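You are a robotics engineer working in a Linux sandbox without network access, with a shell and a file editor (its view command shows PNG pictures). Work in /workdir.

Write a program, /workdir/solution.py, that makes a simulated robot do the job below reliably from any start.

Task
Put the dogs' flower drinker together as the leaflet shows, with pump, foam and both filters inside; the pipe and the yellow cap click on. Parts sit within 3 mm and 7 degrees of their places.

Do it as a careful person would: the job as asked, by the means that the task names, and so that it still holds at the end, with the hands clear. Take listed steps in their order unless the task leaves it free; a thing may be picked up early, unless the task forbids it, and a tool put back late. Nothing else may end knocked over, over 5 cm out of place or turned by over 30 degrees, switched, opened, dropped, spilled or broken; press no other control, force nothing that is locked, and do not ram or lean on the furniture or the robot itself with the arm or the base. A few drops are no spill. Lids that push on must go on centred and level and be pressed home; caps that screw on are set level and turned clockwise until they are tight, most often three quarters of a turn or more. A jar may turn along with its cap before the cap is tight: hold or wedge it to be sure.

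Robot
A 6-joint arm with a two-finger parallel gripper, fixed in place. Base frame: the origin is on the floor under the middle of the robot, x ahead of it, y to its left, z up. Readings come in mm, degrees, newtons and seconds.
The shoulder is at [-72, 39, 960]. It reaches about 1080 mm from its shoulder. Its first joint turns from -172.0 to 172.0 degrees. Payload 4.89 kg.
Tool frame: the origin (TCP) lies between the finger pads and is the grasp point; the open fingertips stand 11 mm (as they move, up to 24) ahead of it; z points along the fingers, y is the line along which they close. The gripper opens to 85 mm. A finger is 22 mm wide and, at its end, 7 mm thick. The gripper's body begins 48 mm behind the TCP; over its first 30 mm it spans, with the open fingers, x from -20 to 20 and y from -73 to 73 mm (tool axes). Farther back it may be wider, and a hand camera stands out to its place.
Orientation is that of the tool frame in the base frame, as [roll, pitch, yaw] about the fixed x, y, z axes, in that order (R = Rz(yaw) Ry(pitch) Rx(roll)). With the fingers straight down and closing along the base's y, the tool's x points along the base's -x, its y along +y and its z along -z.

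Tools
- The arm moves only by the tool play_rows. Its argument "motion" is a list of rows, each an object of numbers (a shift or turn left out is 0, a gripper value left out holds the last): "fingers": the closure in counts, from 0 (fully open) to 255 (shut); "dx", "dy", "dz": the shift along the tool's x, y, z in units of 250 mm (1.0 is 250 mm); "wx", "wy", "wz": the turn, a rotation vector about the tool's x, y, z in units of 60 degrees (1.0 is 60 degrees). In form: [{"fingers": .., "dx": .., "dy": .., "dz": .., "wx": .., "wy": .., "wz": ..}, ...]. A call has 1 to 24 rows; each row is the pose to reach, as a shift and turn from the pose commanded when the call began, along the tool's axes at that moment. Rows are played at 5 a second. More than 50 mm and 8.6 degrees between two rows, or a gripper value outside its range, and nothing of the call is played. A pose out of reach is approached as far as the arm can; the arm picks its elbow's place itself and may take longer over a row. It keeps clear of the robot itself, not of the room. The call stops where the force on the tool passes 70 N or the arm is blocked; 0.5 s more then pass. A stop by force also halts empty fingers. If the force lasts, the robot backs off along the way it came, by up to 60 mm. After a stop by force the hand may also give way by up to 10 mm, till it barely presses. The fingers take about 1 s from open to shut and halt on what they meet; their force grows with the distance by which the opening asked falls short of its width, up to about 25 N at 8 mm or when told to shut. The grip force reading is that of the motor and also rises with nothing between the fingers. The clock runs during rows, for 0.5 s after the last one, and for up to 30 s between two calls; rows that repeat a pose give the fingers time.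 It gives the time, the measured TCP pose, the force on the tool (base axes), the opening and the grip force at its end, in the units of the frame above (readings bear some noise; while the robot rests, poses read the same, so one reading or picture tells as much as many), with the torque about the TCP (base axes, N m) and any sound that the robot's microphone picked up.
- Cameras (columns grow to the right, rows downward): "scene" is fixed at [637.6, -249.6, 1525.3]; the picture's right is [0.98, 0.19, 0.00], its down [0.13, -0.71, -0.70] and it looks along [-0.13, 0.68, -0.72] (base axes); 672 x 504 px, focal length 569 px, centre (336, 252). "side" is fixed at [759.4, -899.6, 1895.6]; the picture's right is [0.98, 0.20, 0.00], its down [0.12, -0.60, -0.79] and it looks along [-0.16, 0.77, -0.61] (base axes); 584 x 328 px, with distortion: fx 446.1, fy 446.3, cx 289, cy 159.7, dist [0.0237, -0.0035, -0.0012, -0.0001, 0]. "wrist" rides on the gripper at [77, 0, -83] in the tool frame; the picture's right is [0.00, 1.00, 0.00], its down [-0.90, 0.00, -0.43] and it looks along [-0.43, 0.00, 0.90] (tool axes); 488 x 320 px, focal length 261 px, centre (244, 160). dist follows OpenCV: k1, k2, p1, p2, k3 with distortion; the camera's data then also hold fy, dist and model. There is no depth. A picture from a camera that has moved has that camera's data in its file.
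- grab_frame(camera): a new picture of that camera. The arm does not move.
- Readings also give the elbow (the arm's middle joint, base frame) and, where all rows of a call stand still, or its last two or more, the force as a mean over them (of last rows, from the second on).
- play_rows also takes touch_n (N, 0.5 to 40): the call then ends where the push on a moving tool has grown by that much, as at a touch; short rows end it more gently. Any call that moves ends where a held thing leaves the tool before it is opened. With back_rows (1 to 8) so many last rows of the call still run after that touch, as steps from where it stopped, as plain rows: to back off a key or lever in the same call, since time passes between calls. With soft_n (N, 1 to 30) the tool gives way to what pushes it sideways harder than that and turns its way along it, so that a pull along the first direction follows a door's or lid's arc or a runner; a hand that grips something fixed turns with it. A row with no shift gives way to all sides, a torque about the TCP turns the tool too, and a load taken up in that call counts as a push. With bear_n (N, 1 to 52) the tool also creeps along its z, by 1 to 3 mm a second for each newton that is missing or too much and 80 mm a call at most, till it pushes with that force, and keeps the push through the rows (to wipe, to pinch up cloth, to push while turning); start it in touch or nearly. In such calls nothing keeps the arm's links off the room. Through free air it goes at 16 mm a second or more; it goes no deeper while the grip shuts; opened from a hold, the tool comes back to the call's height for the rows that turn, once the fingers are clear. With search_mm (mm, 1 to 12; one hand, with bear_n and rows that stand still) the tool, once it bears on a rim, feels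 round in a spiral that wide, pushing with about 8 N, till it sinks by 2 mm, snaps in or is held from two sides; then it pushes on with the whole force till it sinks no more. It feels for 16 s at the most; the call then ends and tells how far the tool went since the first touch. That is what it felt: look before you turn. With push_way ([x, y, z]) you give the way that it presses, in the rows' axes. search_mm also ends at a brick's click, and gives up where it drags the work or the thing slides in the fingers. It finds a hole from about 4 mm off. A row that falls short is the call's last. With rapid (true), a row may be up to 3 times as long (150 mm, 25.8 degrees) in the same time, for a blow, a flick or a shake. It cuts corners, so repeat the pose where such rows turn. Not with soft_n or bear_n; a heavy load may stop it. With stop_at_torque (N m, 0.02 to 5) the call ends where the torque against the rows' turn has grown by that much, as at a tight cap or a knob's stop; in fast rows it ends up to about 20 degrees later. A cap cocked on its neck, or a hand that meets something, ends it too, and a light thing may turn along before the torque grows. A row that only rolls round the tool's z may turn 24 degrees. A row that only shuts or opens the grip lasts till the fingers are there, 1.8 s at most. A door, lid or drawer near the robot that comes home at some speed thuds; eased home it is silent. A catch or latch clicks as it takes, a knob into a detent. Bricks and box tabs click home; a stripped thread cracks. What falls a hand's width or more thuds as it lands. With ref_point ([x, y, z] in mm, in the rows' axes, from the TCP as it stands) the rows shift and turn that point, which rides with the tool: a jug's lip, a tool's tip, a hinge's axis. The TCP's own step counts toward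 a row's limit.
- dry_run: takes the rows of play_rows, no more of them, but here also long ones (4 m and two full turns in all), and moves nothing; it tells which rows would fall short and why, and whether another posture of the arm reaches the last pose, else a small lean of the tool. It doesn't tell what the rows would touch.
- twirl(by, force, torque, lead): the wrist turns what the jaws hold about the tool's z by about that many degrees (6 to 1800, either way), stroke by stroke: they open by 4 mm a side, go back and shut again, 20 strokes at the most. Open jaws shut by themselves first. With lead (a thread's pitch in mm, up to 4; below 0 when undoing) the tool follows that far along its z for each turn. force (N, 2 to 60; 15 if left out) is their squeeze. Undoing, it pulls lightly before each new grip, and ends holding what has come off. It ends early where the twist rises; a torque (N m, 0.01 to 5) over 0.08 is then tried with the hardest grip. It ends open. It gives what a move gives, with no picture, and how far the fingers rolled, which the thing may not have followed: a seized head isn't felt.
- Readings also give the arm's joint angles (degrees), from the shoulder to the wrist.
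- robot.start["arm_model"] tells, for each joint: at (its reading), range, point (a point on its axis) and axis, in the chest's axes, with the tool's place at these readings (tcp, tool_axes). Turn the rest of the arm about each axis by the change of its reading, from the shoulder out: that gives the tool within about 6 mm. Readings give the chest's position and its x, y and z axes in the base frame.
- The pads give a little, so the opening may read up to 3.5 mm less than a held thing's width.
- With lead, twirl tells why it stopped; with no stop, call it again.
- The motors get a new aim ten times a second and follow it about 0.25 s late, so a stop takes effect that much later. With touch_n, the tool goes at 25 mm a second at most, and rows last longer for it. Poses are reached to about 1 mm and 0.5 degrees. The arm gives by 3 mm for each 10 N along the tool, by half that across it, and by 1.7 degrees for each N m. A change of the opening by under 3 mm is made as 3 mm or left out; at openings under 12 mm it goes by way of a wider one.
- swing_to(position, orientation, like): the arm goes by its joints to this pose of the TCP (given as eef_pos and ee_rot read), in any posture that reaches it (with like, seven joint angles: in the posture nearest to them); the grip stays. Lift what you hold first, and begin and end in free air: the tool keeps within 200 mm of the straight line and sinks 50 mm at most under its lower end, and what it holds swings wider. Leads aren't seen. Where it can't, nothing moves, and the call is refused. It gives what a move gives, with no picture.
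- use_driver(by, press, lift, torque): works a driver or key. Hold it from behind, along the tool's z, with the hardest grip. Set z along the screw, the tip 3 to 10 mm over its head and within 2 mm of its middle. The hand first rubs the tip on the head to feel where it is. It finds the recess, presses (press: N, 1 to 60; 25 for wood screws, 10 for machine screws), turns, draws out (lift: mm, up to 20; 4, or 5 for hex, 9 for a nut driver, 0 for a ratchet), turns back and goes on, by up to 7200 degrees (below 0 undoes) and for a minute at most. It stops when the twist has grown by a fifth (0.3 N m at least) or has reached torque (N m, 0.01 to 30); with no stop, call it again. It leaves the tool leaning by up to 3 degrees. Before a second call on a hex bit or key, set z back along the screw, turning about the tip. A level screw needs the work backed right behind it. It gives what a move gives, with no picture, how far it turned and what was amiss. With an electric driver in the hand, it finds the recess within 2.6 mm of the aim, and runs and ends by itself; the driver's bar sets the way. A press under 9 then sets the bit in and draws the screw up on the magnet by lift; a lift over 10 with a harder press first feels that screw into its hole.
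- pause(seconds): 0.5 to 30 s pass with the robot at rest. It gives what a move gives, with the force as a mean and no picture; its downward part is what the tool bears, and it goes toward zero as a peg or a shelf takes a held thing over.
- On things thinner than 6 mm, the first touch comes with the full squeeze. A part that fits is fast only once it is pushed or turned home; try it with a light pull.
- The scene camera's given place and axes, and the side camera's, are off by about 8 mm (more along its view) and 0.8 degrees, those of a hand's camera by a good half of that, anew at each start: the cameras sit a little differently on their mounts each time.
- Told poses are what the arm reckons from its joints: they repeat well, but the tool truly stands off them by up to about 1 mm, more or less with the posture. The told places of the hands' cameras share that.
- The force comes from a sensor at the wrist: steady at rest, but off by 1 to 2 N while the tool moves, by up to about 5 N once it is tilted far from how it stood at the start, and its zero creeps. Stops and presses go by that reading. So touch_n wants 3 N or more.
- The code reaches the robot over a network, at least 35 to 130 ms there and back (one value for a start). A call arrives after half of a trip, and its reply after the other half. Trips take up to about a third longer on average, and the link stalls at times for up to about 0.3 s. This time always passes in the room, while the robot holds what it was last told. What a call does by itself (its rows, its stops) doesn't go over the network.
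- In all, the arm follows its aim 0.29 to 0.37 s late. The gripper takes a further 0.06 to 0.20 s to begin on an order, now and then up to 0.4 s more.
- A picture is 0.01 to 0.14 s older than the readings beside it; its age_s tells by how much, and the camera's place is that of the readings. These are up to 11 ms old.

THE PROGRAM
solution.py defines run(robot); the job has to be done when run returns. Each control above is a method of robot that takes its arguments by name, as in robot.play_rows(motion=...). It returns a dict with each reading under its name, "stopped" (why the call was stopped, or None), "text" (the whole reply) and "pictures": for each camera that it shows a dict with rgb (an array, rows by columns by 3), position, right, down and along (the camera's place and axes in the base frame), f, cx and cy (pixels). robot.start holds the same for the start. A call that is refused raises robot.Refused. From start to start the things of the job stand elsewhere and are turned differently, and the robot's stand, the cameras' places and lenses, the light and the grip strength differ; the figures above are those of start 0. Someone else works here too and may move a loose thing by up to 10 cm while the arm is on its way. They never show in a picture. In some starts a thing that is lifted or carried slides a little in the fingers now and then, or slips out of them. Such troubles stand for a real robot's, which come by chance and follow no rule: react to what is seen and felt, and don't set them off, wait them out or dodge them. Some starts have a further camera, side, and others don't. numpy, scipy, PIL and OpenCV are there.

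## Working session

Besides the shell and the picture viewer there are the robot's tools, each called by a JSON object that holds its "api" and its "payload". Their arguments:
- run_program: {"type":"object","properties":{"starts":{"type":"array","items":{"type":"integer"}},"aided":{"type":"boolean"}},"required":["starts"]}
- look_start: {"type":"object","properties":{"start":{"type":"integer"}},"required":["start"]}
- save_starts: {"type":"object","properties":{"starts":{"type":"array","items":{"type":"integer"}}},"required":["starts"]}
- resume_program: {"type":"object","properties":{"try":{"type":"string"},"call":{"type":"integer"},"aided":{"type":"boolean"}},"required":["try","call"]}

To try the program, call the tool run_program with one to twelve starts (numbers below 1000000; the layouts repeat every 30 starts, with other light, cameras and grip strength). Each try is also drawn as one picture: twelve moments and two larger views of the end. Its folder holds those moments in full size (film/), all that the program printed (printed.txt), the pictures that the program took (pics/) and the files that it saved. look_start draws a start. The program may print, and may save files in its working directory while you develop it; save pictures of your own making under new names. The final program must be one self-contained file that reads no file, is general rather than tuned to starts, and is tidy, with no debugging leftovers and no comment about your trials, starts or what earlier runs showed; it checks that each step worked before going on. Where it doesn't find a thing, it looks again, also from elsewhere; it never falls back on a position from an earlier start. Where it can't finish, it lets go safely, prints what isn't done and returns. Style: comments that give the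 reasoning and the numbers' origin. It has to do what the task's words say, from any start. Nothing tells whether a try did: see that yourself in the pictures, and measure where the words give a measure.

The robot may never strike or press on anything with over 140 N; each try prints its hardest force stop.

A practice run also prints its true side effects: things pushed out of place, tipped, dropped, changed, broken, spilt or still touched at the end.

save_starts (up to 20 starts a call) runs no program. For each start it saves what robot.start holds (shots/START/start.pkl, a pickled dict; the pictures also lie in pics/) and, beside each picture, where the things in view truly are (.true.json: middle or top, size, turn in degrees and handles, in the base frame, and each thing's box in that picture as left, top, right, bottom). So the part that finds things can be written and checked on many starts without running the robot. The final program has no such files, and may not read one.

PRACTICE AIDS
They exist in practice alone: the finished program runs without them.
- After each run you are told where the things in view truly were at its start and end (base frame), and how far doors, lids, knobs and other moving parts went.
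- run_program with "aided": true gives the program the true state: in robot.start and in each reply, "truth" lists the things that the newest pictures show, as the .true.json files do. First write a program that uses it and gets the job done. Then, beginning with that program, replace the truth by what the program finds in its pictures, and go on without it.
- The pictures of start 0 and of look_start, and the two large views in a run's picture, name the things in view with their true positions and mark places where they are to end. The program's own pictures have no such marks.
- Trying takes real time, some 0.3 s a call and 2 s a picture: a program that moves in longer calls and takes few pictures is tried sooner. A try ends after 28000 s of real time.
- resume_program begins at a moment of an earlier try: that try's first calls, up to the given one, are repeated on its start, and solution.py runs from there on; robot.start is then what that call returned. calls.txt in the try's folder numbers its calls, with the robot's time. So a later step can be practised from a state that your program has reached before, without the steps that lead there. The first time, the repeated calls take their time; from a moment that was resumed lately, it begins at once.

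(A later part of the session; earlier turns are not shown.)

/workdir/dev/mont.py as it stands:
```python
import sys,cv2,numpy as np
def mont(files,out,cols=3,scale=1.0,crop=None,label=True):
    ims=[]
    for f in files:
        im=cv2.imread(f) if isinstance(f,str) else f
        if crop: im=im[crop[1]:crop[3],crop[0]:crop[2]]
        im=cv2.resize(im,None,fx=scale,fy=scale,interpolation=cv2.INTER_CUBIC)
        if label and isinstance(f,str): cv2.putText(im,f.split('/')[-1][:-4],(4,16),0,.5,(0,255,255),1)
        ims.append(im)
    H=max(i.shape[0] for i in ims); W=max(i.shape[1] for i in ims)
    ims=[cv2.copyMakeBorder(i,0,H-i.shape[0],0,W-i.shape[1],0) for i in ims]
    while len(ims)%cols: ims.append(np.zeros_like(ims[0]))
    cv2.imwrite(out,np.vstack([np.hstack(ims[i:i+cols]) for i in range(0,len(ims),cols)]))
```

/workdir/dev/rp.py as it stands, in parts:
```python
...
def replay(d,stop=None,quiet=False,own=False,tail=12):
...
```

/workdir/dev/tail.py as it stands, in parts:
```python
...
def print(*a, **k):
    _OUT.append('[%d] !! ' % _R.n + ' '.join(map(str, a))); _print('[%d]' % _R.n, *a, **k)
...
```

```bash
cd /workdir && cat src/60_bench.py
```

```text
# ------------------------------------------------------------------------------------------------
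# The bench: what stands where, and how the robot finds that out
# ------------------------------------------------------------------------------------------------

class Part:
    def __init__(self, shape, x=0.0, z=0.0):
        self.shape, self.seat = shape, pose((x, 0, z))      # its place in the basin's frame
        self.fitted = shape is BASIN
        self.loose = shape in (PIPE, CAP)       # until it has clicked on
        self.T = None           # where it lies before it is fitted, if that is known
        self.trace = None       # where to look for it first


def normal(shape, T):
    """Of all the poses that look like T, the one nearest to one of the shape's rests."""
    turns = [pose(yaw=yaw) for yaw in range(0, 360, shape.symmetry or 1)]
    if shape.flips:
        turns += [turn @ pose((0, 0, shape.size[2]), roll=180) for turn in turns]
    return max((T @ turn for turn in turns), key=lambda T: max(T[2, :3] @ rest[2, :3] for rest in shape.rests))


def rest_number(shape, T):
    return int(np.argmax([T[2, :3] @ rest[2, :3] for rest in shape.rests]))


def levelled(shape, T, height):
    """The nearest pose in which a part rests on a level floor at that height."""
    rest = shape.rests[rest_number(shape, T)]
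    turn = T[:3, :3] @ rest[:3, :3].T
    yaw = np.degrees(np.arctan2(turn[1, 0] - turn[0, 1], turn[0, 0] + turn[1, 1]))
    return pose((*apply(T, shape.middle)[:2], height), yaw) @ rest


def askew(shape):
    """Poses of a part that leans on something, close enough together for a fit to bridge."""
    if shape is PIPE:
        return [shape.grounded(pose(pitch=pitch)) for pitch in (30, 50, 72, 112, 132, 152)]
    return [shape.grounded(pose(pitch=pitch, roll=roll) @ rest) for rest in shape.rests
            for pitch, roll in ((20, 0), (-20, 0), (0, 20), (0, -20))]


class Bench:
    def __init__(self, robot, arm, parts):
        self.robot, self.arm, self.parts = robot, arm, parts
        self.cameras = {name: Camera() for name in robot.start["pictures"]}
        self.table = 740.0      # a table's usual height, until it is measured
        self.basin = self.centre = None
        self.trays, self.rims, self.fixtures = [], [], []

    def place_of(self, part):
        return self.basin @ part.seat if part.fitted and self.basin is not None else part.T

    def things(self, but=None):
        """The solids of the basin and of all parts, but for one."""
        return [s for part in self.parts if part is not but and self.place_of(part) is not None
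                for s in placed_solids(part.shape.solids, self.place_of(part))]

    def obstacles(self, but=None):
        return self.things(but) + self.rims + self.fixtures + [solid((0, 0, 1, self.table))]

    def floor(self, point):
        """The height of the table or tray under a point."""
        in_tray = any((abs(apply(inverse(T), point))[:2] < TRAY.size[:2] / 2).all() for T in self.trays)
        return self.table + TRAY_FLOOR * in_tray

    def summit(self):
        """The height of the drinker as far as it is built."""
        return self.table + max(p.seat[2, 3] + p.shape.size[2] for p in self.parts if p.fitted)

    def snap(self, name="wrist"):
        fingers = placed_solids(finger_solids(self.arm.opening), self.arm.T) if name == "wrist" else ()
        return Picture(self.robot.grab_frame(camera=name)["pictures"][name], self.cameras[name], fingers)

    def view(self, point, distance, turn=0.0, lean=-22.0):
        """A hand picture of a point, from the pose nearest to the wanted one that is in reach and free.

        The camera is tilted by 25 degrees, so it looks about straight down at the usual lean."""
        heading, solids = self.arm.kinematics.azimuth(point) + turn, self.obstacles()
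        body = np.vstack([finger_points(OPEN), BODY])
        changes = itertools.product((0, 30, 60, 120), (0, -30, 30, -60, 60, -turn), (0, 8, -8, 16, -16, 26, 38, 50))
        for farther, aside, more in sorted(changes, key=lambda c: c[0] + abs(c[1]) / 2 + 2 * abs(c[2])):
            T = hand((0, 0, 0), heading + aside, lean + more)
            T = shifted(T, point - apply(T, LENS + (distance + farther) * SIGHT))
            if clearance(apply(T, body), solids) > 25 and all(self.arm.reaches(raised(T, h), solids) for h in (0, 20)):
                self.arm.travel(T, solids, opening=OPEN)
                return self.snap()
        raise Failed("no view of that place is in reach")

    # ---- The basin ----

    def balance(self, picture):
        """Takes out a camera's colour cast by the table top round the basin, whose beige is known."""
        ring = apply(self.basin, oblong(115, 90, 0, spacing=20)[:, :3])
        ring = ring[picture.inside(picture.project(ring)) & ~hidden(ring, picture.place[:3, 3], self.things())]
        if len(ring):
            tone = np.log(picture.colours(ring) + 6)
            picture.camera.gain *= np.exp((0.01, 0, -0.13) - np.median(tone - tone[:, 1:2], 0))

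    def overviews(self):
        """Pictures of the whole table: by the fixed cameras, then by the hand from high up."""
        yield from (self.snap(name) for name in ("scene", "side") if name in self.cameras)
        kinematics = self.arm.kinematics
        for turn in (-40, -70, -10, 20):
            point = kinematics.points[0] + 650 * towards(kinematics.azimuth(kinematics.tool[:3, 3]) + turn)
            yield self.view(np.r_[point[:2], self.table], 520, lean=-10)

    def find_basin(self):
        """The basin and the leaflet behind it, to about 25 mm."""
        for picture in self.overviews():
            eye, sight = picture.place[:3, 3], picture.place[:3, 2]
            middle = pose(eye + sight * (self.table - eye[2]) / sight[2])
            best = best_of(detect(picture, BASIN, middle, 650, spread=np.array([20, 20, 10, 1, 1, 10])))
            debug("basin", self.parts[0], best)
            if best.merit > 0.6:
                break
        else:
            raise Failed("the basin was not found")
        self.basin = pose(best.T[:3, 3], bearing(best.T[:3, 0]))
        if self.centre is not None:
            return
        self.centre = self.basin[:3, 3]
        self.balance(picture)
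        azimuth = self.arm.kinematics.azimuth(self.centre)
        behind = pose(self.centre + 260 * towards(azimuth), azimuth)
        best = best_of(detect(picture, LEAFLET, behind, 250, spread=np.array([30, 30, 5, 1, 1, 10]), swing=45))
        debug("leaflet", None, best)
        # Unseen, it is given all the room behind the basin.
        for T in [best.T] if best.support > 0.7 else [behind @ pose((-60, aside, 0)) for aside in (-150, 150)]:
            self.fixtures += placed_solids(LEAFLET.solids, T)

    def calibrate(self, first_turn):
        """The hand camera's true mount and the basin's true place, from views all round the basin."""
        camera, pictures, matches = self.cameras["wrist"], [], []
        camera.correction = np.eye(4)
        free, tilted = np.array([50, 50, 20, 0.01, 0.01, 20]), np.array([20, 20, 10, 1, 1, 10])
        for turn, lean, distance in ((first_turn, -15, 330), (90, -22, 210), (140, 0, 250), (0, 22, 210),
                                     (-90, -22, 210), (-140, 0, 250)):
            picture = self.view(apply(self.basin, BASIN.middle), distance, turn, lean)
            if pictures:
                best = best_of(detect(picture, BASIN, self.basin, 25, spread=tilted, swing=5, count=4))
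            else:
                best = best_of(s for rise in (-16, 0, 16)
                               for s in detect(picture, BASIN, raised(self.basin, rise), 150, spread=tilted, count=4))
            debug("calibrate", self.parts[0], best)
            if best.merit < 0.55:
                raise Failed("the basin is not where it was")
            if not pictures:
                self.basin = pose(best.T[:3, 3], bearing(best.T[:3, 0]))
                self.balance(picture)
            pictures.append(picture)
            matches.append(match(picture, BASIN, best.T, (), 1.5))
            for scale in (5, 0.5):
                self.basin = adjust(matches, self.basin, self.basin, free, pose(self.basin[:3, 3]), scale, camera)
        self.basin = fit(BASIN, self.basin, pictures, free, reaches=(1.5, 1.5, 1.5), camera=camera).T
        debug("calibrated", self.parts[0], Sighting(self.basin), [round(float(fit(BASIN, self.basin, [p], reaches=()).support), 2) for p in pictures], to_twist(camera.correction))
        if min(fit(BASIN, self.basin, [p], reaches=()).support for p in pictures) < 0.7:
            raise Failed("the views of the basin do not agree")
        self.table = self.basin[2, 3]

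    def take_bearings(self):
        for number, turn in enumerate((0, 40, -40, 80, -80)):
            if number % 2 == 0:
                self.find_basin()
            try:
                return self.calibrate(turn)
            except Failed as failure:
                print(f"Looking again: {failure}.")
        raise Failed("the basin's place could not be measured")

    def lid(self):
        """The topmost of basin, pan and deck: its edges show where the drinker stands."""
        return [p for p in self.parts if p.fitted and p.shape in (BASIN, PAN, DECK)][-1]

    def follow(self, pictures, covers=(), guess=None):
        """Brings the drinker's place up to date; False if the pictures show that it is not there."""
        lid = self.lid()
        place = self.place_of(lid) if guess is None else guess
        solids = [s for p in self.parts if p.fitted and p is not lid
                  for s in placed_solids(p.shape.solids, place @ inverse(lid.seat) @ p.seat)]
        # In a grazing view, the millimetre by which the arm is off its told pose already shows.
        for spread in (LEVEL, ROUGH):
            sighting = fit(lid.shape, place, pictures, spread, solids + list(covers), (4, 3, 2, 1.5))
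            if sighting.support > 0.7:
                break
        debug("follow", lid, sighting, to_twist(inverse(self.place_of(lid)) @ sighting.T), spread is ROUGH)
        if sighting.share > 0.3 and sighting.support > 0.55:
            self.basin = pose((*sighting.T[:2, 3], self.table), bearing(sighting.T[:3, 0]))
        return sighting.support > 0.55 or sighting.share < 0.15

    def refind_drinker(self):
        """Looks for the drinker from farther and farther away, after it has been moved."""
        lid = self.lid()
        for distance, turn in ((300, 0), (420, 0), (420, 90), (420, -90)):
            picture = self.view(self.place_of(lid)[:3, 3], distance, turn, -10)
            best = best_of(detect(picture, lid.shape, self.place_of(lid), 160))
            debug("refind", lid, best)
            if best.merit > 0.55 and self.follow([picture], guess=aligned(lid.shape, best.T, self.place_of(lid))):
                if self.follow([self.view(self.place_of(lid)[:3, 3], 230)]):
                    return
        raise Failed("the drinker was not found again")

    # ---- The loose parts ----

    def plausible(self, part, sighting, picture):
        """No thing lies inside another or in the floor, and an upright pump shows its label."""
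        shape, T = part.shape, sighting.T
        bored = shape in (PAN, DECK, RING, CAP)     # the pipe goes through their middles
        points = apply(T, shape.edges[:, :3] if bored else np.vstack([shape.edges[:, :3], shape.middle]))
        return (clearance(points, self.things(part)) > -4
                and apply(T, shape.points)[:, 2].min() > self.floor(T[:3, 3]) - 7
                and (shape is not PUMP or tilt(T) > 45 or label_contrast(picture, T) > 1.45))

    def spot(self, part, picture, place, radius, postures, spread=ROUGH, count=6):
        """Sightings of a part in these postures, within `radius` of a place and at its height; the best first."""
        found = [s for posture in postures
                 for s in detect(picture, part.shape, shifted(posture, place), radius, self.things(part), spread, count=count)]
        return sorted((s for s in found if self.plausible(part, s, picture)), key=lambda s: -s.merit)

    def on_floor(self, point):
        return np.r_[point[:2], self.table + TRAY_FLOOR]

    def beside(self, side):
        """About the middle of the tray to the basin's left (1) or right (-1)."""
        azimuth = self.arm.kinematics.azimuth(self.centre)
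        return self.on_floor(self.centre + 300 * towards(azimuth + 90 * side) - 40 * towards(azimuth))

    def survey(self):
        """Looks at the trays on both sides of the basin, and notes all parts that show."""
        views = [(self.view(self.beside(side), 430, -20 * side, -15), self.beside(side)) for side in (-1, 1)]
        for part in sorted(self.parts[1:], key=lambda p: -p.shape.size.prod()):
            best = best_of(s for view in views for s in self.spot(part, *view, 280, part.shape.rests[:1], count=8))
            if best.merit > 0.6:
                part.T = best.T
            debug("survey", part, best)
        across = self.arm.kinematics.azimuth(self.centre) - 90
        for (picture, place), pegs in zip(views, ([], [PEG])):
            best = best_of(detect(picture, TRAY, pose((*place[:2], self.table), across), 180, self.things(), swing=45))
            if best.support > 0.5:
                self.trays.append(best.T)
                self.rims += placed_solids(TRAY.solids[:4] + pegs, best.T)
                self.fixtures += placed_solids(TRAY.solids[4:], best.T)
            debug("tray", None, best)

    def close_view(self, shape, point, turn=0.0, lean=-22.0):
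        return self.view(point, 170 + shape.reach / 2, turn, lean)

    def confirm(self, part, picture):
        """The sighting of a part close to where it is thought to lie."""
        found = detect(picture, part.shape, part.T, 10, self.things(part), LEANING, swing=12, count=3)
        return best_of(s for s in found if self.plausible(part, s, picture))

    def examine(self, part, rough):
        """Finds out how a part lies near a rough pose, from two sides. Returns the pictures, or None."""
        shape, things = part.shape, self.things(part)
        middle = apply(rough, shape.middle)
        place = np.r_[middle[:2], max(self.floor(middle), apply(rough, shape.points)[:, 2].min())]
        above = self.close_view(shape, middle)
        guesses = self.spot(part, above, place, 30, shape.rests, LOOSE, 3)
        if best_of(guesses).merit < 0.9:
            guesses += self.spot(part, above, place, 20, askew(shape), LOOSE, 2)
        debug("examine above", part, best_of(guesses))
        if best_of(guesses).merit < 0.45:
            return None
        pictures = [above, self.close_view(shape, apply(best_of(guesses).T, shape.middle), 90, 5)]
        # The first picture leaves open how far down its line of sight the part lies.
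        found = [fit(shape, raised(s.T, rise), pictures, LOOSE, things, (10, 6, 4, 2.5, 1.5))
                 for s in sorted(guesses, key=lambda s: -s.merit)[:12] for rise in (-14, 0, 14, 28)]
        best = best_of(s for s in found if self.plausible(part, s, above))
        debug("examine", part, best)
        if best.merit < 0.6:
            return None
        part.T = best.T
        return pictures

    def search(self, part):
        """Looks for a part round its trace, then all over the table, from three sides in turn."""
        shape, drinker = part.shape, self.basin[:3, 3]
        places = [self.beside(1), self.beside(-1), self.on_floor(drinker)]
        if part.trace is not None:
            places = [self.on_floor(part.trace)] + sorted(places, key=lambda p: np.linalg.norm(p - part.trace))
        tried = []
        for turn, place in itertools.product((0, 70, -70), places):
            picture = self.view(place, 380, turn, -10)
            found = self.spot(part, picture, place, 300, shape.rests[:1])
            if best_of(found).merit < 0.8:
                found += self.spot(part, picture, place, 300, shape.rests[1:], LEANING)
            if best_of(found).merit < 0.8:      # it may lie in the drinker or on it
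                for height in (20, 50, 78):
                    found += self.spot(part, picture, drinker + (0, 0, height), 110,
                                       shape.rests + askew(shape)[:6], LOOSE, 2)
            for _ in range(2):
                best = best_of(s for s in found if s.merit > 0.85
                               or all(np.linalg.norm(apply(s.T, shape.middle)[:2] - p) > 20 for p in tried))
                debug("search", part, best)
                if best.merit < 0.45:
                    break
                pictures = self.examine(part, best.T)
                if pictures:
                    return pictures
                tried.append(apply(best.T, shape.middle)[:2])
                found.remove(best)
        raise Failed(f"the {shape.name} was not found")

    def locate(self, part):
        """Finds a loose part and checks on its neighbours. Returns the close pictures that show it."""
        shape, pictures = part.shape, None
        if part.T is not None:
            part.trace = apply(part.T, shape.middle)
            pictures = [self.close_view(shape, part.trace)]
            best = self.confirm(part, pictures[0])
            debug("close", part, best)
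            part.T = best.T if best.merit > 0.75 else None
            if part.T is None:
                best = best_of([best, *self.spot(part, pictures[0], self.on_floor(part.trace), 140, shape.rests[:1])])
                pictures = self.examine(part, best.T) if best.merit > 0.45 else None
        pictures = pictures or self.search(part)
        part.T, part.trace = normal(shape, part.T), apply(part.T, shape.middle)
        for other in self.parts:
            if other is not part and not other.fitted:
                self.refresh(other, pictures[0], part.trace)
        return pictures

    def refresh(self, part, picture, centre):
        """Brings a part's place up to date, as far as a picture taken for another part shows it."""
        if part.T is not None:
            seen = fit(part.shape, part.T, [picture], ROUGH, self.things(part), (5, 3, 2, 1.5))
            if seen.merit > 0.6:
                part.T = seen.T
            if seen.support > 0.5 or seen.share < 0.6:
                return
            part.trace = apply(part.T, part.shape.middle)
        best = best_of(self.spot(part, picture, self.on_floor(centre), 150, part.shape.rests[:1]))
        debug("refresh", part, best)
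        part.T = best.T if best.merit > 0.7 else None

    def settle(self, part, earlier, last):
        """Fixes a loose part's pose from close pictures; the last one has the say on where it lies."""
        shape, things = part.shape, self.things(part)
        free = fit(shape, part.T, [*earlier, last], LEANING, things, (4, 3, 2, 1.5))
        flat = levelled(shape, free.T, self.floor(free.T[:3, 3]))
        rested = mismatch(shape, flat, free.T) < 2.5 + 0.04 * shape.reach
        sighting = fit(shape, flat if rested else free.T, [last], LEVEL, things, (4, 3, 2, 1.5))
        debug("settle", part, sighting, "free %.2f" % free.support, to_twist(inverse(flat) @ free.T), rested)
        if sighting.support < 0.5 or mismatch(shape, sighting.T, part.T) > 8:
            raise Failed(f"the {shape.name} has moved")
        part.T = aligned(shape, sighting.T, part.T)

    # ---- The fitted parts ----

    def misfit(self, part):
        """Whether a part lies off its seat, and the angle by which it is turned against it."""
        shape, seat = part.shape, self.basin @ part.seat
        off = to_twist(inverse(seat @ pose(shape.middle)) @ aligned(shape, part.T, seat) @ pose(shape.middle))
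        # Parts must sit within 3 mm and 7 degrees, and a picture is good to 1 mm and 2 degrees. The
        # pipe centres pan and deck: if they seem to be aside, the whole drinker has shifted.
        aside, lean = (6, 1.5) if shape in (PAN, DECK) else (2.5, 5)
        high = 2.5 + 2 * part.loose
        return np.hypot(*off[:2]) > aside or abs(off[2]) > high or np.hypot(*off[3:5]) > lean, abs(off[5])

    def check(self, part, pictures):
        """Whether the pictures show the part in its seat; if not, where they show it is noted."""
        shape = part.shape
        if shape not in (PAN, DECK):
            self.follow(pictures, placed_solids(shape.solids, self.basin @ part.seat))
        seat = self.basin @ part.seat
        sighting = fit(FLUSH_FILTER if shape is FILTER else shape, seat, pictures, LEANING, self.things(part), (5, 3, 2, 1.5))
        debug("seated", part, sighting, to_twist(inverse(seat) @ aligned(shape, sighting.T, seat)))
        part.T, part.trace = sighting.T, seat[:3, 3]
        off, turned = self.misfit(part)
        return sighting.merit > 0.55 and not off and turned < 4.5
```

```bash
cd /workdir && cat src/70_fitter.py
```

```text
# ------------------------------------------------------------------------------------------------
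# Taking and fitting parts
# ------------------------------------------------------------------------------------------------

class Grasp:
    """A way to hold a part: the tool's pose in the part's frame, with the fingertips' middle at `tips`."""

    def __init__(self, tips, heading, lean, width, cost=0.0, frame=np.eye(4), play=5.0):
        self.width, self.cost = width, cost
        self.gape = width + 2 * play        # the opening when the fingers come down or let go
        self.T = frame @ hand(tips, heading, lean) @ pose((0, 0, -tip_ahead(width)))


def pipe_grasps():
    # A hand that leans by 45 degrees over the lying pipe leans the other way when the pipe stands.
    # The pads' lowest corners, 11 mm off their middle, come 5.5 mm under the pipe's axis.
    flat = inverse(pose(pitch=90))
    slanted = [Grasp((along, 0, 11 * np.sin(np.radians(lean)) - 5.5), 0, -lean, 14,
                     abs(lean - 45) / 3 + abs(along - 48) / 3, flat)
               for lean in (45, 37, 53) for along in (48, 40, 56)]
    # These only serve to move it: by the tube, or by the collar where a tray's rim is close.
    across = [Grasp((along, 0, -depth), heading, lean, width, cost + abs(lean - 3), flat, 3.5)
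              for heading in (0, 180) for lean in (3, -15, 20)
              for along, depth, width, cost in ((36, 5, 14, 10), (56, 4.5, 14, 15), (6, 7, 20.8, 15), (66, 4.5, 14, 25),
                                                (6, 1.5, 20.8, 30), (-1, 1.5, 20.8, 35), (13, 1.5, 20.8, 35))]
    return slanted + across


def top_grasps(shape):
    """From above; the hand leans only where the arm is short of reach or room."""
    around = range(0, 360, 15)
    # Headings, width, height of the fingertips over the part's underside, cost.
    kinds = {PUMP: [((0, 180), 36, 12.5, 0), ((0, 180), 36, 20, 20), ((90, 270), 48, 14, 30)],
             FOAM: [((0, 180), 36, 12.5, 0), ((0, 180), 36, 18, 20), ((90, 270), 40, 14, 30)],
             FILTER: [((0, 180), 50, 6, 0), ((0, 180), 50, 9, 10), ((90, 270), 40, 6, 20), ((90, 270), 40, 9, 25)],
             PAN: [(around, 32, 22, 0)], DECK: [(around, 44, 7, 0)],
             RING: [(np.arange(22.5, 360, 45), 57, 2.5, 0)], CAP: [(around, 23.2, 3, 0)]}[shape]
    return [Grasp((0, 0, low + 11 * abs(np.sin(np.radians(lean)))), heading, lean, width,
                  cost + abs(lean) + 6 * (5 - play), play=play)
            for headings, width, low, cost in kinds for heading in headings
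            for lean in (0, 10, -10, 20, -20) for play in (5, 2.5)]


def turning_grasps(shape):
    """From all round a closing axis, for a part that has fallen over: at a slant, they turn it by a quarter."""
    axes = {PUMP: [(0, 36), (90, 48)], FOAM: [(0, 36), (90, 40)], FILTER: [(0, 50), (90, 40)], CAP: [(0, 23.2)]}
    return [Grasp(apply(hand(shape.middle, heading + back, lean), (0, 0, deep)), heading + back, lean, width,
                  40 + abs(wrap(lean, 90)) / 9 + (9 - deep))
            for heading, width in axes.get(shape, ()) for back in (0, 180) for deep in (9, 4, 1)
            for lean in (-135, -125, -90, -55, -45, -35, 35, 45, 55, 90, 125, 135, 180)]


class Hold:
    """A part in the fingers."""

    def __init__(self, part, grasp, T):
        self.part, self.grasp = part, grasp
        self.T = T              # its pose in the tool frame
        self.origin = part.T    # where it was taken from

    @property
    def points(self):
        return apply(self.T, self.part.shape.points[::2])


# How a part may shift between the pads, in the tool's axes; a round one may also roll.
SLID = np.array([6, 1, 6, 1, 8, 1])
ROLLED = np.array([6, 1, 6, 1, 8, 5])
UNMOVED = np.array([1, 1, 0.5, 0.3, 0.3, 0.3])
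# From how high over its seat a part may be let go. A filter ends flush, so the fingers cannot follow it down.
FALL = {FILTER: 10, RING: 4, CAP: 4}


class Fitter:
    def __init__(self, arm, bench):
        self.arm, self.bench, self.hold = arm, bench, None
        self.grasps = {part.shape: pipe_grasps() if part.shape is PIPE else top_grasps(part.shape) + turning_grasps(part.shape)
                       for part in bench.parts[1:]}

    # ---- Planning ----

    def room(self, T, grasp, solids):
        """The room round the hand at a pose and on its way down. The body, sampled coarsely, wants 8 mm more."""
        fingers = np.vstack([finger_points(grasp.width), finger_points(grasp.gape)])
        filled = solids + placed_solids([slab(90, 65, 0, RIM, 16)], self.bench.basin)   # only fingers go into the basin
        return min(min(clearance(apply(raised(T, rise), fingers), solids, 5),
                       clearance(apply(raised(T, rise), BODY), filled, 13) - 8) for rise in (0, 15, 45))

    def awkward(self, T):
        """The camera is best on the robot's side of the hand."""
        return abs(wrap(hand_angles(T)[0] - self.arm.kinematics.azimuth(T[:3, 3]))) / 30

    def stop_for(self, T, grasp, solids, fall=0):
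        """How far over a pose, up to `fall`, the hand has to stop; None if it cannot work there."""
        if T[2, 2] > -0.45 or self.room(raised(T, fall), grasp, solids) < 0.2:
            return None
        if not all(self.arm.reaches(raised(T, rise), solids) for rise in (fall, 100)):
            return None
        return next(rise for rise in range(fall + 1) if self.room(raised(T, rise), grasp, solids) >= 0.2)

    def options(self, part, lying):
        """The grasps that work on a part that lies so, the best first."""
        solids, things = self.bench.obstacles(part), self.bench.things(part)
        tight = []
        for grasp in sorted(self.grasps[part.shape], key=lambda g: g.cost + self.awkward(lying @ g.T)):
            if self.stop_for(lying @ grasp.T, grasp, solids) is not None:
                if self.room(lying @ grasp.T, grasp, things) > 2:
                    yield grasp
                else:
                    tight.append(grasp)
        yield from tight

    def seat_for(self, part, grasp):
        """The handiest of the like poses in which a part may sit that suits a grasp, in the basin's frame."""
        basin, solids = self.bench.basin, self.bench.obstacles(part)
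        seats = [part.seat @ pose(yaw=yaw) for yaw in range(0, 360, part.shape.symmetry or 15)]
        seats.sort(key=lambda seat: self.awkward(basin @ seat @ grasp.T))
        return next((seat for seat in seats
                     if self.stop_for(basin @ seat @ grasp.T, grasp, solids, FALL.get(part.shape, 0)) is not None), None)

    def direct(self, part, lying):
        """The best grasp that works both where the part lies and at its seat, or None."""
        return next((g for g in self.options(part, lying) if self.seat_for(part, g) is not None), None)

    def free_places(self, part, rest, grasp, near):
        """Poses in the trays where a part held so can be laid down clear of everything, the nearest first."""
        bench, shape = self.bench, part.shape
        others, solids = bench.things(part) + bench.rims, bench.obstacles(part)
        box = skin(*np.c_[shape.middle - shape.size / 2, shape.middle + shape.size / 2].ravel(), 10)
        spots = [apply(tray, (x, y, TRAY_FLOOR)) for tray in bench.trays
                 for x in range(-90, 91, 30) for y in range(-105, 106, 30)]
        for spot in sorted(spots, key=lambda spot: np.linalg.norm(spot - near)):
            for turn in (140, -140, 110, -110, 70, -70, 30, -30):
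                T = pose(spot, self.arm.kinematics.azimuth(spot) + turn) @ rest
                footprint = apply(T, box) * (1, 1, 0) + (0, 0, spot[2] + 3)
                if (clearance(footprint, others) > min(22, 1000 / shape.reach)
                        and self.stop_for(T @ grasp.T, grasp, solids, 4) is not None):
                    yield T

    def detour(self, part):
        """A grasp for a part as it lies and a free place for it, where it lies handier; or None."""
        shape = part.shape
        for number, rest in enumerate(shape.rests[:max(1, rest_number(shape, part.T))]):
            suited = (g for g in self.options(part, part.T) if (rest @ g.T)[2, 2] < -0.45)
            for grasp in itertools.islice(suited, 6):
                for T in itertools.islice(self.free_places(part, rest, grasp, part.T[:3, 3]), 30):
                    if number or self.direct(part, T):
                        return grasp, T
        return None

    # ---- Handling ----

    def take(self, part, grasp, pictures):
        """Grips a part that the pictures show."""
        arm, bench, shape = self.arm, self.bench, part.shape
        hover = 45 + shape.size[2] * (shape is not PIPE)
        while clearance(apply(raised(part.T @ grasp.T, hover), finger_points(OPEN)), bench.obstacles()) < 20:
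            hover += 10
        arm.travel(raised(part.T @ grasp.T, hover), bench.obstacles(), opening=OPEN)
        bench.settle(part, pictures, bench.snap())
        goal = part.T @ grasp.T
        arm.move([raised(goal, hover - 8)] * 4, grasp.gape)
        if arm.lower(goal, 5):
            if arm.T[2, 3] > goal[2, 3] + 1.5:
                grasp.cost += 12
                raise Failed(f"the fingers met something at the {shape.name}")
            arm.rise(0.6)
        arm.grip(grasp.width - 10)      # the full squeeze comes 8 mm under a thing's width
        debug("grip", part, None, arm.opening, hand_angles(goal), arm.T[:3, 3] - goal[:3, 3], grasp.cost)
        if not arm.holds or not grasp.width - (10 if shape is FOAM else 4) < arm.opening < grasp.width + 2.5:
            grasp.cost += 3
            raise Failed(f"the fingers missed the {shape.name}")
        self.hold = Hold(part, grasp, inverse(arm.T) @ part.T)
        part.T = None

    def carry(self, goal):
        """Lifts the held part, straight up at first, and takes it to a pose."""
        arm, hold = self.arm, self.hold
        if clearance(apply(arm.T, hold.points), self.bench.obstacles()) < 10:
            arm.rise(25)
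        arm.travel(goal @ inverse(hold.T), self.bench.obstacles(), hold.points)
        self.assure_hold()

    def assure_hold(self):
        if not self.arm.holds:
            raise Failed(f"the {self.hold.part.shape.name} has slipped out")

    def inspect(self, picture):
        """Brings the held part's pose in the fingers up to date."""
        hold, tool = self.hold, self.arm.T
        shape, pads = hold.part.shape, tool @ pose((0, 0, 15))
        spread = ROLLED if shape in (PAN, DECK, RING) else SLID
        if shape is FOAM:
            shape = foam(self.arm.opening)
        slid = fit(shape, tool @ hold.T, [picture], spread, reaches=(8, 5, 3, 2, 1.5), frame=pads)
        firm = fit(shape, tool @ hold.T, [picture], UNMOVED, reaches=(4, 3, 2, 1.5), frame=pads)
        debug("held slid", hold.part, slid, to_twist(inverse(pads) @ slid.T @ inverse(tool @ hold.T) @ pads))
        debug("held firm", hold.part, firm, to_twist(inverse(pads) @ firm.T @ inverse(tool @ hold.T) @ pads))
        best = firm if firm.support > slid.support - 0.1 else slid
        if best.support < 0.45:
            raise Failed(f"the {shape.name} does not lie in the fingers as it should")
        hold.T = inverse(tool) @ best.T

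    def release(self, height):
        self.arm.grip(self.hold.grasp.gape)
        self.hold.part.trace, self.hold = self.arm.T[:3, 3], None
        self.arm.rise(height)

    def lay_down(self, place):
        arm, hold = self.arm, self.hold
        self.carry(raised(place, 25))
        arm.lower(raised(place @ inverse(hold.T), -4), 3)
        hold.part.T = place
        self.release(45)

    def feel_home(self, goal):
        """Lowers the held part to its goal. The fits have some 0.4 mm of play, so it may have to feel its way."""
        arm = self.arm
        below = raised(goal, -4)
        for width in (2, 2, 3, 4, 4, None):
            arm.lower(below, 6)
            debug("down", self.hold.part, None, to_twist(inverse(goal) @ arm.T), arm.lift, arm.heard)
            self.assure_hold()
            if arm.T[2, 3] < goal[2, 3] + 3:
                return True
            if width:
                arm.press(9, 1, search_mm=width)
                below = raised(arm.aim, below[2, 3] - arm.aim[2, 3])
        return False

    def put(self, seat):
        """Carries the held part to its seat, sets it in and lets go."""
        arm, bench, hold = self.arm, self.bench, self.hold
        part, shape = hold.part, hold.part.shape
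        hover = bench.summit() + 20 - (bench.basin @ seat)[2, 3]
        for _ in range(2):
            self.carry(raised(bench.basin @ seat, hover))
            picture = bench.snap()
            self.inspect(picture)
            if not bench.follow([picture], placed_solids(shape.solids, arm.T @ hold.T)):
                self.recover()
                bench.refind_drinker()
                raise Failed("the drinker has been moved")
            goal = bench.basin @ seat @ inverse(hold.T)
            fall = self.stop_for(goal, hold.grasp, bench.obstacles(), FALL.get(shape, 0) + 2)
            if fall is None:
                raise Failed(f"the {shape.name} has slid too far in the fingers")
            arm.move(arm.line(arm.aim, raised(goal, hover - 8)))
            arm.heard = ""
            if self.feel_home(raised(goal, fall)):
                if part.loose and "snap" not in arm.heard:
                    arm.lower(raised(arm.aim, -9), 20)
                    debug("push", part, None, to_twist(inverse(goal) @ arm.T), arm.lift, arm.heard)
                part.loose &= "snap" not in arm.heard
                return self.release(hover)
        raise Failed(f"the {shape.name} did not go home")

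    def click(self, part):
        """Presses a part on from above with the shut fingers, where it slid in their grip before it clicked."""
        arm, solids = self.arm, self.bench.obstacles()
        top = apply(part.T, (0, 0, part.shape.size[2]))
        heading = arm.kinematics.azimuth(top)
        goal = hand(top + (0, 0, tip_ahead(0)), heading)
        arm.travel(raised(goal, 25), solids, opening=0)
        arm.heard = ""
        arm.lower(raised(goal, -6), 5)
        for force in (22, 33):      # push fits take up to 30 N
            if "snap" not in arm.heard and arm.T[2, 3] > goal[2, 3] - 5:
                arm.press(force, 2)
                debug("click", part, None, to_twist(inverse(goal) @ arm.T), arm.lift, arm.heard)
        part.loose = "snap" not in arm.heard
        arm.rise(30)

    def straighten(self, part, pictures):
        """Turns a part that sits on the pipe into line, where it is."""
        grasp = next(self.options(part, part.T), None)
        if grasp is None:
            raise Failed(f"the {part.shape.name} cannot be reached")
        self.take(part, grasp, pictures)
        arm, hold = self.arm, self.hold
        turn = bearing((inverse(hold.origin) @ aligned(part.shape, self.bench.basin, hold.origin))[:3, 0])
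        arm.move(arm.line(arm.aim, hold.origin @ pose(yaw=turn) @ inverse(hold.T)))
        self.release(45)

    def shift(self, part, pictures):
        """Lays a part handier. Where neighbours hem it in, the nearest that can be taken makes way."""
        plan = self.detour(part)
        if plan is None:
            distance = {other: clearance(apply(part.T, part.shape.points), placed_solids(other.shape.solids, other.T), 60)
                        for other in self.bench.parts if other is not part and not other.fitted and other.T is not None}
            part = next((other for other in sorted(distance, key=distance.get)
                         if distance[other] < 60 and self.detour(other)), None)
            if part is None:
                raise Failed("no grasp works where it lies")
            pictures = self.bench.locate(part)
            plan = self.detour(part)
        if plan:
            self.take(part, plan[0], pictures)
            self.lay_down(plan[1])

    def recover(self):
        """Leaves the hand empty and clear, whatever went wrong."""
        arm, bench, hold = self.arm, self.bench, self.hold
        if hold and arm.holds:
            shape, place = hold.part.shape, hold.origin
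            if np.linalg.norm((place - bench.basin)[:2, 3]) < 110:      # not back into the drinker
                rest = shape.rests[rest_number(shape, place)]
                place = next(self.free_places(hold.part, rest, hold.grasp, place[:3, 3]), place)
            return self.lay_down(place)
        if hold:        # it has fallen somewhere along the way
            hold.part.trace, self.hold = (arm.T[:3, 3] + hold.origin[:3, 3]) / 2, None
        if clearance(apply(arm.T, finger_points(round(arm.opening))), bench.obstacles()) < 25:
            arm.grip(min(OPEN, arm.opening + 8))
            arm.rise(40)

    def attempt(self, part):
        """Brings a part one step nearer to being fitted."""
        bench, shape = self.bench, part.shape
        pictures = bench.locate(part)
        off, turned = bench.misfit(part)
        if not off and turned > 4.5 and shape in (DECK, RING):
            self.straighten(part, pictures)
        elif off or turned > 4.5:
            grasp = self.direct(part, part.T)
            if grasp is None:
                return self.shift(part, pictures)
            seat = self.seat_for(part, grasp)
            self.take(part, grasp, pictures)
            self.put(seat)
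        part.T = bench.basin @ part.seat
        seated = bench.check(part, [bench.snap(), bench.view(apply(part.T, shape.middle), 200)])
        if seated and part.loose:
            self.click(part)
            seated = not part.loose and bench.check(part, [bench.snap(), bench.view(apply(part.T, shape.middle), 200)])
        if not seated:
            raise Failed(f"the {shape.name} does not sit right")
        part.fitted, part.T = True, None

    def install(self, part):
        troubled = False
        for _ in range(12):
            try:
                if troubled:
                    self.recover()
                troubled = False
                self.attempt(part)
            except Failed as failure:
                print(f"Trying again: {failure}.")
                troubled = True
            if part.fitted:
                return
        raise Failed(f"the {part.shape.name} could not be fitted")

    def let_go(self):
        """Sets down what is held and draws the hand back, as far as that can be done."""
        for _ in range(2):
            with contextlib.suppress(Failed):
                self.recover()


def run(robot):
    # In the leaflet's order, each with its seat: along the basin's length, and over the table.
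    parts = [Part(BASIN), Part(FOAM, FOAM_X, FLOOR), Part(PUMP, PUMP_X, FLOOR), Part(PIPE, 0, 38), Part(PAN, 0, 54),
             Part(FILTER, -FILTER_X, 60), Part(FILTER, FILTER_X, 60), Part(DECK, 0, 74), Part(RING, 0, 96),
             Part(CAP, 0, 110)]
    arm = Arm(robot)
    bench = Bench(robot, arm, parts)
    fitter = Fitter(arm, bench)
    try:
        bench.take_bearings()
        bench.survey()
        for part in parts[1:]:
            fitter.install(part)
        print("The drinker is put together.")
    except Failed as failure:
        fitter.let_go()
        print(f"Giving up: {failure}. Not fitted: {', '.join(p.shape.name for p in parts if not p.fitted)}.")
```

```bash
cd /workdir && cat dev/tail.py dev/rp.py dev/ed.py dev/build.sh; ls; ls runs 2>/dev/null | tail -30
```

```text
# ---- development only ----
import pickle, time, traceback, os
np.set_printoptions(suppress=True, precision=1, linewidth=200)
_NAMES = {'drinker pump': PUMP, 'filter foam': FOAM, 'filter pan': PAN, 'charcoal filter': FILTER, 'drinking deck': DECK, 'daisy ring': RING, 'riser pipe': PIPE, 'spout cap': CAP, 'drinker parts tray': TRAY, 'drinker basin': BASIN}
_R = None
_OUT = []
_print = print
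def print(*a, **k):
    _OUT.append('[%d] !! ' % _R.n + ' '.join(map(str, a))); _print('[%d]' % _R.n, *a, **k)
def debug(what, part, s, *more):
    out = '[%d] %s %s' % (_R.n, what, part.shape.name if part else '')
    if s is not None and s.T is not None:
        out += ' m%.2f s%.2f c%.2f v%.2f' % (s.merit, s.support, s.colour, s.share)
        if part is not None:
            c = apply(s.T, part.shape.middle); out += ' at %s' % c
            ts = [t for t in _R.truth or [] if _NAMES.get(t['name']) is part.shape]
            if ts:
                t = min(ts, key=lambda t: np.linalg.norm(c - t['centre'])); out += ' err %s tilt %d/%.0f' % (c - t['centre'], t['tilt'], tilt(s.T))
    _OUT.append(' '.join(map(str, (out, *more))))
def _pack(r):
    r = dict(r)
    if r.get('pictures'):
        r['pictures'] = {k: dict(v, rgb=cv2.imencode('.png', np.asarray(v['rgb']))[1]) for k, v in r['pictures'].items()}
    return r
_P_DROP = 0.0
def _inject(s, name, k):
    import sys
    if not _P_DROP or name != 'play_rows' or getattr(s.r, 'offline', False): return False
    f, names = sys._getframe(), []
    while f: names.append(f.f_code.co_name); f = f.f_back
    rows = k['motion']
    if 'fingers' in rows[0]: s.fingers = rows[0]['fingers']
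    if not hasattr(s, 'rng'): s.rng = np.random.default_rng(int(abs(np.asarray(s.start['pictures']['scene']['rgb'], float).sum())) + _SEED); s.drops = 0
    if 'travel' not in names or 'put' not in names or 'recover' in names or len(rows) < 9 or s.drops >= 5 or s.rng.random() > _P_DROP: return False
    i = int(s.rng.integers(0, len(rows))); s.drops += 1
    rows = rows[:i + 5]
    while len(rows) < i + 5 and len(rows) < 24: rows.append(dict(rows[-1]))
    rows[i]['fingers'] = max(0, s.fingers - 90); k['motion'] = rows
    return True
_SEED = 0
class _Logger:
    def __init__(s, robot):
        s.r, s.start, s.Refused, s.n = robot, robot.start, robot.Refused, 0
        s.log, s.truth = [('start', {}, _pack(robot.start))], robot.start.get('truth')
    def __getattr__(s, name):
        def call(**k):
            s.n += 1
            inject = _inject(s, name, k)
            try: r = getattr(s.r, name)(**k)
            except s.Refused as e:
                s.log.append((name, k, {'refused': str(e)})); raise
            if inject: r = dict(r, stopped='INJECTED: the held thing left the tool')
            s.log.append((name, k, _pack(r)))
            if r.get('stopped') and 'as much as was asked' not in r['stopped'] and 'it sank' not in r['stopped'] or r.get('heard') and r['heard'] != 'snap': _OUT.append('[%d] >> %s | %s' % (s.n, (r.get('stopped') or '')[:60], r.get('heard')))
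            if r.get('truth') and name == 'grab_frame': s.truth = r['truth']
            return r
        return call
_run = run
def run(robot):
    global _R
    _R = _Logger(robot); t = time.process_time()
    try: _run(_R)
    except Exception: print(traceback.format_exc()[-700:])
    print('cpu %.0f calls %d' % (time.process_time() - t, _R.n))
    open('debug.txt', 'w').write('\n'.join(_OUT) + '\n')
    pickle.dump(_R.log, open('log.pkl', 'wb'))
"""offline replay: from rp import *; g=replay('runs/007_start16')"""
import pickle,sys,glob,cv2,numpy as np
sys.path[:0]=['dev','.']
from mont import mont
class End(BaseException): pass
def unpack(r):
    r=dict(r)
    if r.get('pictures'): r['pictures']={k:dict(v,rgb=cv2.imdecode(v['rgb'],1)) for k,v in r['pictures'].items()}
    return r
def getlog(d): return pickle.load(open(glob.glob('runs/'+d+'/log.pkl')[0],'rb'))
class Fake:
    offline=True
    class Refused(Exception): pass
    def __init__(s,d,stop=None): s.L=getlog(d); s.start=unpack(s.L[0][2]); s.i=0; s.stop=stop or len(s.L)
    def __getattr__(s,name):
        def call(**k):
            s.i+=1
            if s.i>=s.stop: raise End('end')
            n,kk,r=s.L[s.i]
            if n!=name: raise End('diverged at %d: %s vs %s'%(s.i,name,n))
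            if 'refused' in r: raise s.Refused(r['refused'])
            return unpack(r)
        return call
def source(d=None):
    return ''.join(open(f).read() for f in sorted(glob.glob('src/*.py'))+['dev/tail.py']) if d is None else open(glob.glob('runs/'+d+'/solution.py')[0]).read()
def replay(d,stop=None,quiet=False,own=False,tail=12):
    g={'__name__':'sol'}; src=source(d if own else None); open('/tmp/sol.py','w').write(src); exec(compile(src,'/tmp/sol.py','exec'),g)
    if quiet: g['debug']=lambda *a:None
    g['_R']=g['_Logger'](Fake(d,stop)); loc={}
    try: g['_run'](g['_R'])
    except BaseException as e:
        print('->',repr(e)); tb=e.__traceback__
        if not isinstance(e,(End,g['Failed'])): import traceback; traceback.print_exc()
        while tb: loc.update(tb.tb_frame.f_locals if tb.tb_frame.f_code.co_name not in('call','replay') else {}); tb=tb.tb_next
    if not quiet: print('\n'.join(g['_OUT'][-tail:]))
    g['print']=print
    return {**g,**loc}
def draw(pic,items,size=500,box=None):
    U=[pic.edges_of(sh,T)[1] for sh,T in items]; u=np.vstack(U) if U else np.zeros((0,2))
    lo,hi=(u.min(0)-12,u.max(0)+12) if box is None and len(u) else (np.zeros(2),pic.extent)
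    k=size/(hi-lo).max()
    im=cv2.warpAffine(pic.rgb[...,::-1].copy(),np.array([[k,0,-k*lo[0]],[0,k,-k*lo[1]]],float),tuple(((hi-lo)*k).astype(int)),flags=cv2.INTER_CUBIC).clip(0,255).astype(np.uint8)
    for u,c in zip(U,[(0,0,255),(0,255,255),(255,0,255),(0,255,0)]*9):
        for a in (u-lo)*k: cv2.circle(im,tuple((a*16).astype(int)),14,c,-1,cv2.LINE_AA,4)
    return im
np.set_printoptions(suppress=True,precision=1,linewidth=200)
def show(d,rng):
    L=getlog(d)
    for i in rng:
        n,k,r=L[i]
        if n=='grab_frame': print(i,n); continue
        print(i,len(k.get('motion',[])),k['motion'][0].get('fingers') if 'motion' in k else n,{a:b for a,b in k.items() if a not in('motion','push_way')},np.array(r['eef_pos']),np.array(r['contact_force']),'w',r['gripper_width'],'g',r['grasp_force'],'t',r['time_s'],(r['stopped'] or '')[:60],r.get('heard') or '')
def wrist(d,i): return unpack(getlog(d)[i][2])['pictures']['wrist']['rgb'][...,::-1].copy()
def marks(g,p,shape,T,solids=(),scale=2):
    im=cv2.resize(p.rgb[...,::-1].astype(np.uint8),None,fx=scale,fy=scale,interpolation=cv2.INTER_CUBIC)
    m=g['match'](p,shape,T,solids,1.5)
    if m:
        for a,f in zip(p.project(g['apply'](T,m['points'])),m['found']): cv2.circle(im,tuple(((a+.5)*scale).astype(int)),2,(0,255,0) if f else (0,0,255),-1)
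    return im
def sub(f,a,b,n=1):
    s=open(f).read(); assert s.count(a)>=1,(f,a); open(f,'w').write(s.replace(a,b) if n==0 else s.replace(a,b,n))
S,V,A,B,F='src/20_shapes.py','src/30_vision.py','src/50_arm.py','src/60_bench.py','src/70_fitter.py'
cd /workdir; cat src/*.py dev/tail.py > solution.py; python3 -c "import ast;ast.parse(open('solution.py').read())"
dev
pics
runs
shots
solution.py
src
start0
tr.py
v
005_start24
005_start28
005_start8
006_start15
007_start16
008_start16
009_start15
009_start16
009_start29
010_start2
010_start29
011_start16
011_start29
012_start16
012_start29
012_start3
013_start3
014_start10
014_start11
014_start12
014_start13
014_start14
014_start15
014_start3
014_start4
014_start5
014_start6
014_start7
014_start9
015_start13
```

```bash
cd /workdir && export OMP_NUM_THREADS=1 && cat > /tmp/t.py <<'E'
import sys; sys.path[:0]=['dev']
from rp import *
import time
for d in sys.argv[1:]:
    t=time.time(); print('=====',d)
    g=replay(d,tail=22); print('t',time.time()-t)
E
(python3 /tmp/t.py 014_start6 014_start14 > /tmp/o1 2>&1 &  python3 /tmp/t.py 014_start15 014_start3 > /tmp/o2 2>&1; wait); cut -c1-220 /tmp/o1 /tmp/o2
```

```text
===== 014_start6
[13] Looking again: the basin is not where it was.
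[15] Looking again: the basin is not where it was.
-> End('diverged at 16: grab_frame vs play_rows')
[1] basin basin m0.99 s0.99 c1.89 v1.00 at [617.9 490.  781.3] err [ 4.9  7.  10.3] tilt 0/1
[1] leaflet  m0.91 s0.91 c1.43 v1.00
[3] calibrate basin m0.94 s0.94 c1.18 v1.00 at [613.  489.3 769. ] err [ 0.   6.3 -2. ] tilt 0/1
[5] calibrate basin m0.95 s0.95 c1.91 v1.00 at [613.  486.5 769.1] err [ 0.   3.5 -1.9] tilt 0/0
[7] calibrate basin m0.93 s0.93 c1.89 v1.00 at [613.3 486.3 769.2] err [ 0.3  3.3 -1.8] tilt 0/0
[9] calibrate basin m1.00 s1.00 c1.60 v0.81 at [611.1 487.7 765.5] err [-1.9  4.7 -5.5] tilt 0/0
[11] calibrate basin m0.99 s0.99 c1.86 v0.77 at [622.5 491.1 770.2] err [ 9.5  8.1 -0.8] tilt 0/0
[13] calibrate basin
[13] !! Looking again: the basin is not where it was.
[15] calibrate basin m0.14 s0.31 c1.18 v0.34 at [537.3 512.7 755.7] err [-75.7  29.7 -15.3] tilt 0/0
[15] !! Looking again: the basin is not where it was.
t 8.202394485473633
===== 014_start14
[13] Looking again: the basin is not where it was.
[15] Looking again: the basin is not where it was.
-> End('diverged at 16: grab_frame vs play_rows')
[1] basin basin m1.00 s1.00 c1.83 v1.00 at [606.6 361.2 777.7] err [16.6  8.2  6.7] tilt 0/0
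[1] leaflet  m0.90 s0.90 c1.43 v0.82
[3] calibrate basin m0.95 s0.95 c1.34 v1.00 at [592.5 353.1 761.9] err [ 2.5  0.1 -9.1] tilt 0/1
[5] calibrate basin m0.96 s0.96 c1.91 v1.00 at [590.  355.1 761.7] err [-0.   2.1 -9.3] tilt 0/0
[7] calibrate basin m0.96 s0.96 c1.92 v1.00 at [589.8 355.4 761.6] err [-0.2  2.4 -9.4] tilt 0/0
[9] calibrate basin m1.00 s1.00 c1.75 v0.83 at [587.1 357.8 762.8] err [-2.9  4.8 -8.2] tilt 0/0
[11] calibrate basin m0.82 s0.93 c1.46 v0.66 at [606.6 362.3 765. ] err [16.6  9.3 -6. ] tilt 0/0
[13] calibrate basin
[13] !! Looking again: the basin is not where it was.
[15] calibrate basin
[15] !! Looking again: the basin is not where it was.
t 6.558691740036011
===== 014_start15
[13] Looking again: the basin is not where it was.
[15] Looking again: the basin is not where it was.
-> End('diverged at 16: grab_frame vs play_rows')
[1] basin basin m0.75 s0.75 c2.04 v1.00 at [623.8 525.4 748.4] err [  3.8   0.4 -22.6] tilt 0/0
[1] leaflet  m0.96 s0.96 c1.43 v1.00
[3] calibrate basin m0.95 s0.95 c1.36 v1.00 at [618.3 529.9 768.6] err [-1.7  4.9 -2.4] tilt 0/0
[5] calibrate basin m0.94 s0.94 c1.88 v1.00 at [619.  527.9 768.4] err [-1.   2.9 -2.6] tilt 0/0
[7] calibrate basin m0.94 s0.94 c1.87 v1.00 at [618.8 527.4 768.3] err [-1.2  2.4 -2.7] tilt 0/0
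[9] calibrate basin m0.87 s0.98 c1.75 v0.66 at [616.  528.2 765.9] err [-4.   3.2 -5.1] tilt 0/0
[11] calibrate basin m0.90 s0.99 c1.68 v0.68 at [623.4 528.3 769.5] err [ 3.4  3.3 -1.5] tilt 0/0
[13] calibrate basin
[13] !! Looking again: the basin is not where it was.
[15] calibrate basin
[15] !! Looking again: the basin is not where it was.
t 7.979216814041138
===== 014_start3
[71] Trying again: the fingers missed the pipe.
-> End('diverged at 77: play_rows vs grab_frame')
[27] follow basin m0.81 s0.95 c1.76 v0.64 at [554.5 417.1 770.6] err [-0.5  1.1 -0.4] tilt 0/0 [ 0.2 -0.1  0.   0.   0.  -0. ] False
[29] down foam [ 0.1  0.2 -1.4 -0.   0.1 -0.2] 0.2 
[34] follow basin m0.91 s0.94 c1.92 v0.73 at [554.5 417.  770.6] err [-0.5  1.  -0.4] tilt 0/0 [ 0.1  0.2  0.  -0.  -0.   0. ] False
[34] seated foam m0.96 s0.96 c1.21 v1.00 at [596.9 456.2 763.5] err [-0.1  1.2  0.5] tilt 0/2 [-0.6 -0.3  1.  -0.3  1.9  0.3]
[36] close pump m0.99 s0.99 c1.38 v1.00 at [247.4 602.3 760.5] err [-0.6  0.3 -3.5] tilt 0/2
[38] settle pump m0.97 s0.97 c1.02 v1.00 at [247.6 602.8 758.6] err [-0.4  0.8 -5.4] tilt 0/0 free 0.97 [-0.   0.4  1.   1.6  0.2  0. ] True
[41] grip pump 36.0 [ 9.  0. -0.] [0.5 0.2 0.1] 0
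[44] held slid pump m0.85 s0.91 c0.94 v0.84 at [559.4 422.4 838.3] err [-0.6  1.4 -3.7] tilt 0/0 [-0.1  1.  -1.3 -0.  -0.1  0.1]
[44] held firm pump m0.84 s0.91 c0.92 v0.84 at [559.6 422.6 837.9] err [-0.4  1.6 -4.1] tilt 0/0 [-0.4  1.  -0.9 -0.  -0.1  0.1]
[44] follow basin m0.71 s0.99 c2.08 v0.54 at [554.8 417.2 770.6] err [-0.2  1.2 -0.4] tilt 0/0 [-0.3 -0.1  0.   0.  -0.  -0. ] False
[46] down pump [-0.8  0.2 -0.9 -0.   0.3  0. ] 1.0 
[51] follow basin m0.90 s0.93 c1.92 v0.73 at [554.6 417.2 770.6] err [-0.4  1.2 -0.4] tilt 0/0 [ 0.1 -0.1  0.  -0.   0.   0. ] False
[51] seated pump m0.96 s0.96 c1.34 v1.00 at [560.8 423.  763.8] err [-0.2  1.  -4.2] tilt 0/0 [-0.6 -0.2  1.2 -0.3  0.4 -0.1]
[53] close pipe m0.94 s0.94 c1.29 v1.00 at [393.5 454.8 755. ] err [-0.5  0.8  2. ] tilt 93/93
[55] settle pipe m0.91 s0.91 c1.32 v1.00 at [393.6 455.2 752.3] err [-0.4  1.2 -0.7] tilt 93/93 free 0.96 [-1.3 -0.  -0.1 -0.  -0.4  0. ] True
[58] grip pipe 19.7 [49.4  6.2 -0. ] [0.2 0.2 0. ] 30
[65] close pipe m0.98 s0.98 c1.25 v1.00 at [355.4 510.4 754.5] err [0.4 1.4 2.5] tilt 93/92
[67] settle pipe m0.94 s0.94 c1.30 v1.00 at [355.6 510.2 752.3] err [0.6 1.2 0.3] tilt 93/93 free 0.94 [-1.2  0.  -0.1  0.  -0.8 -0. ] True
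[71] grip pipe 32.4 [-49.8 -40.2  -0. ] [ 0.9 -1.6 41.2] 2.6666666666666665
[71] !! Trying again: the fingers missed the pipe.
[73] close pipe m0.76 s0.98 c1.39 v0.58 at [353.7 510.5 752.1] err [-1.3  1.5  0.1] tilt 93/93
[75] settle pipe m0.98 s0.98 c1.29 v1.00 at [355.2 510.4 755.7] err [0.2 1.4 3.7] tilt 93/95 free 0.89 [-4.6 -0.  -0.2 -0.   1.8  0.1] False
t 22.185190439224243
```

```bash
cd /workdir && sh dev/build.sh && rm -rf dev/src_016 && cp -r src dev/src_016
```

```text
(no output)
```

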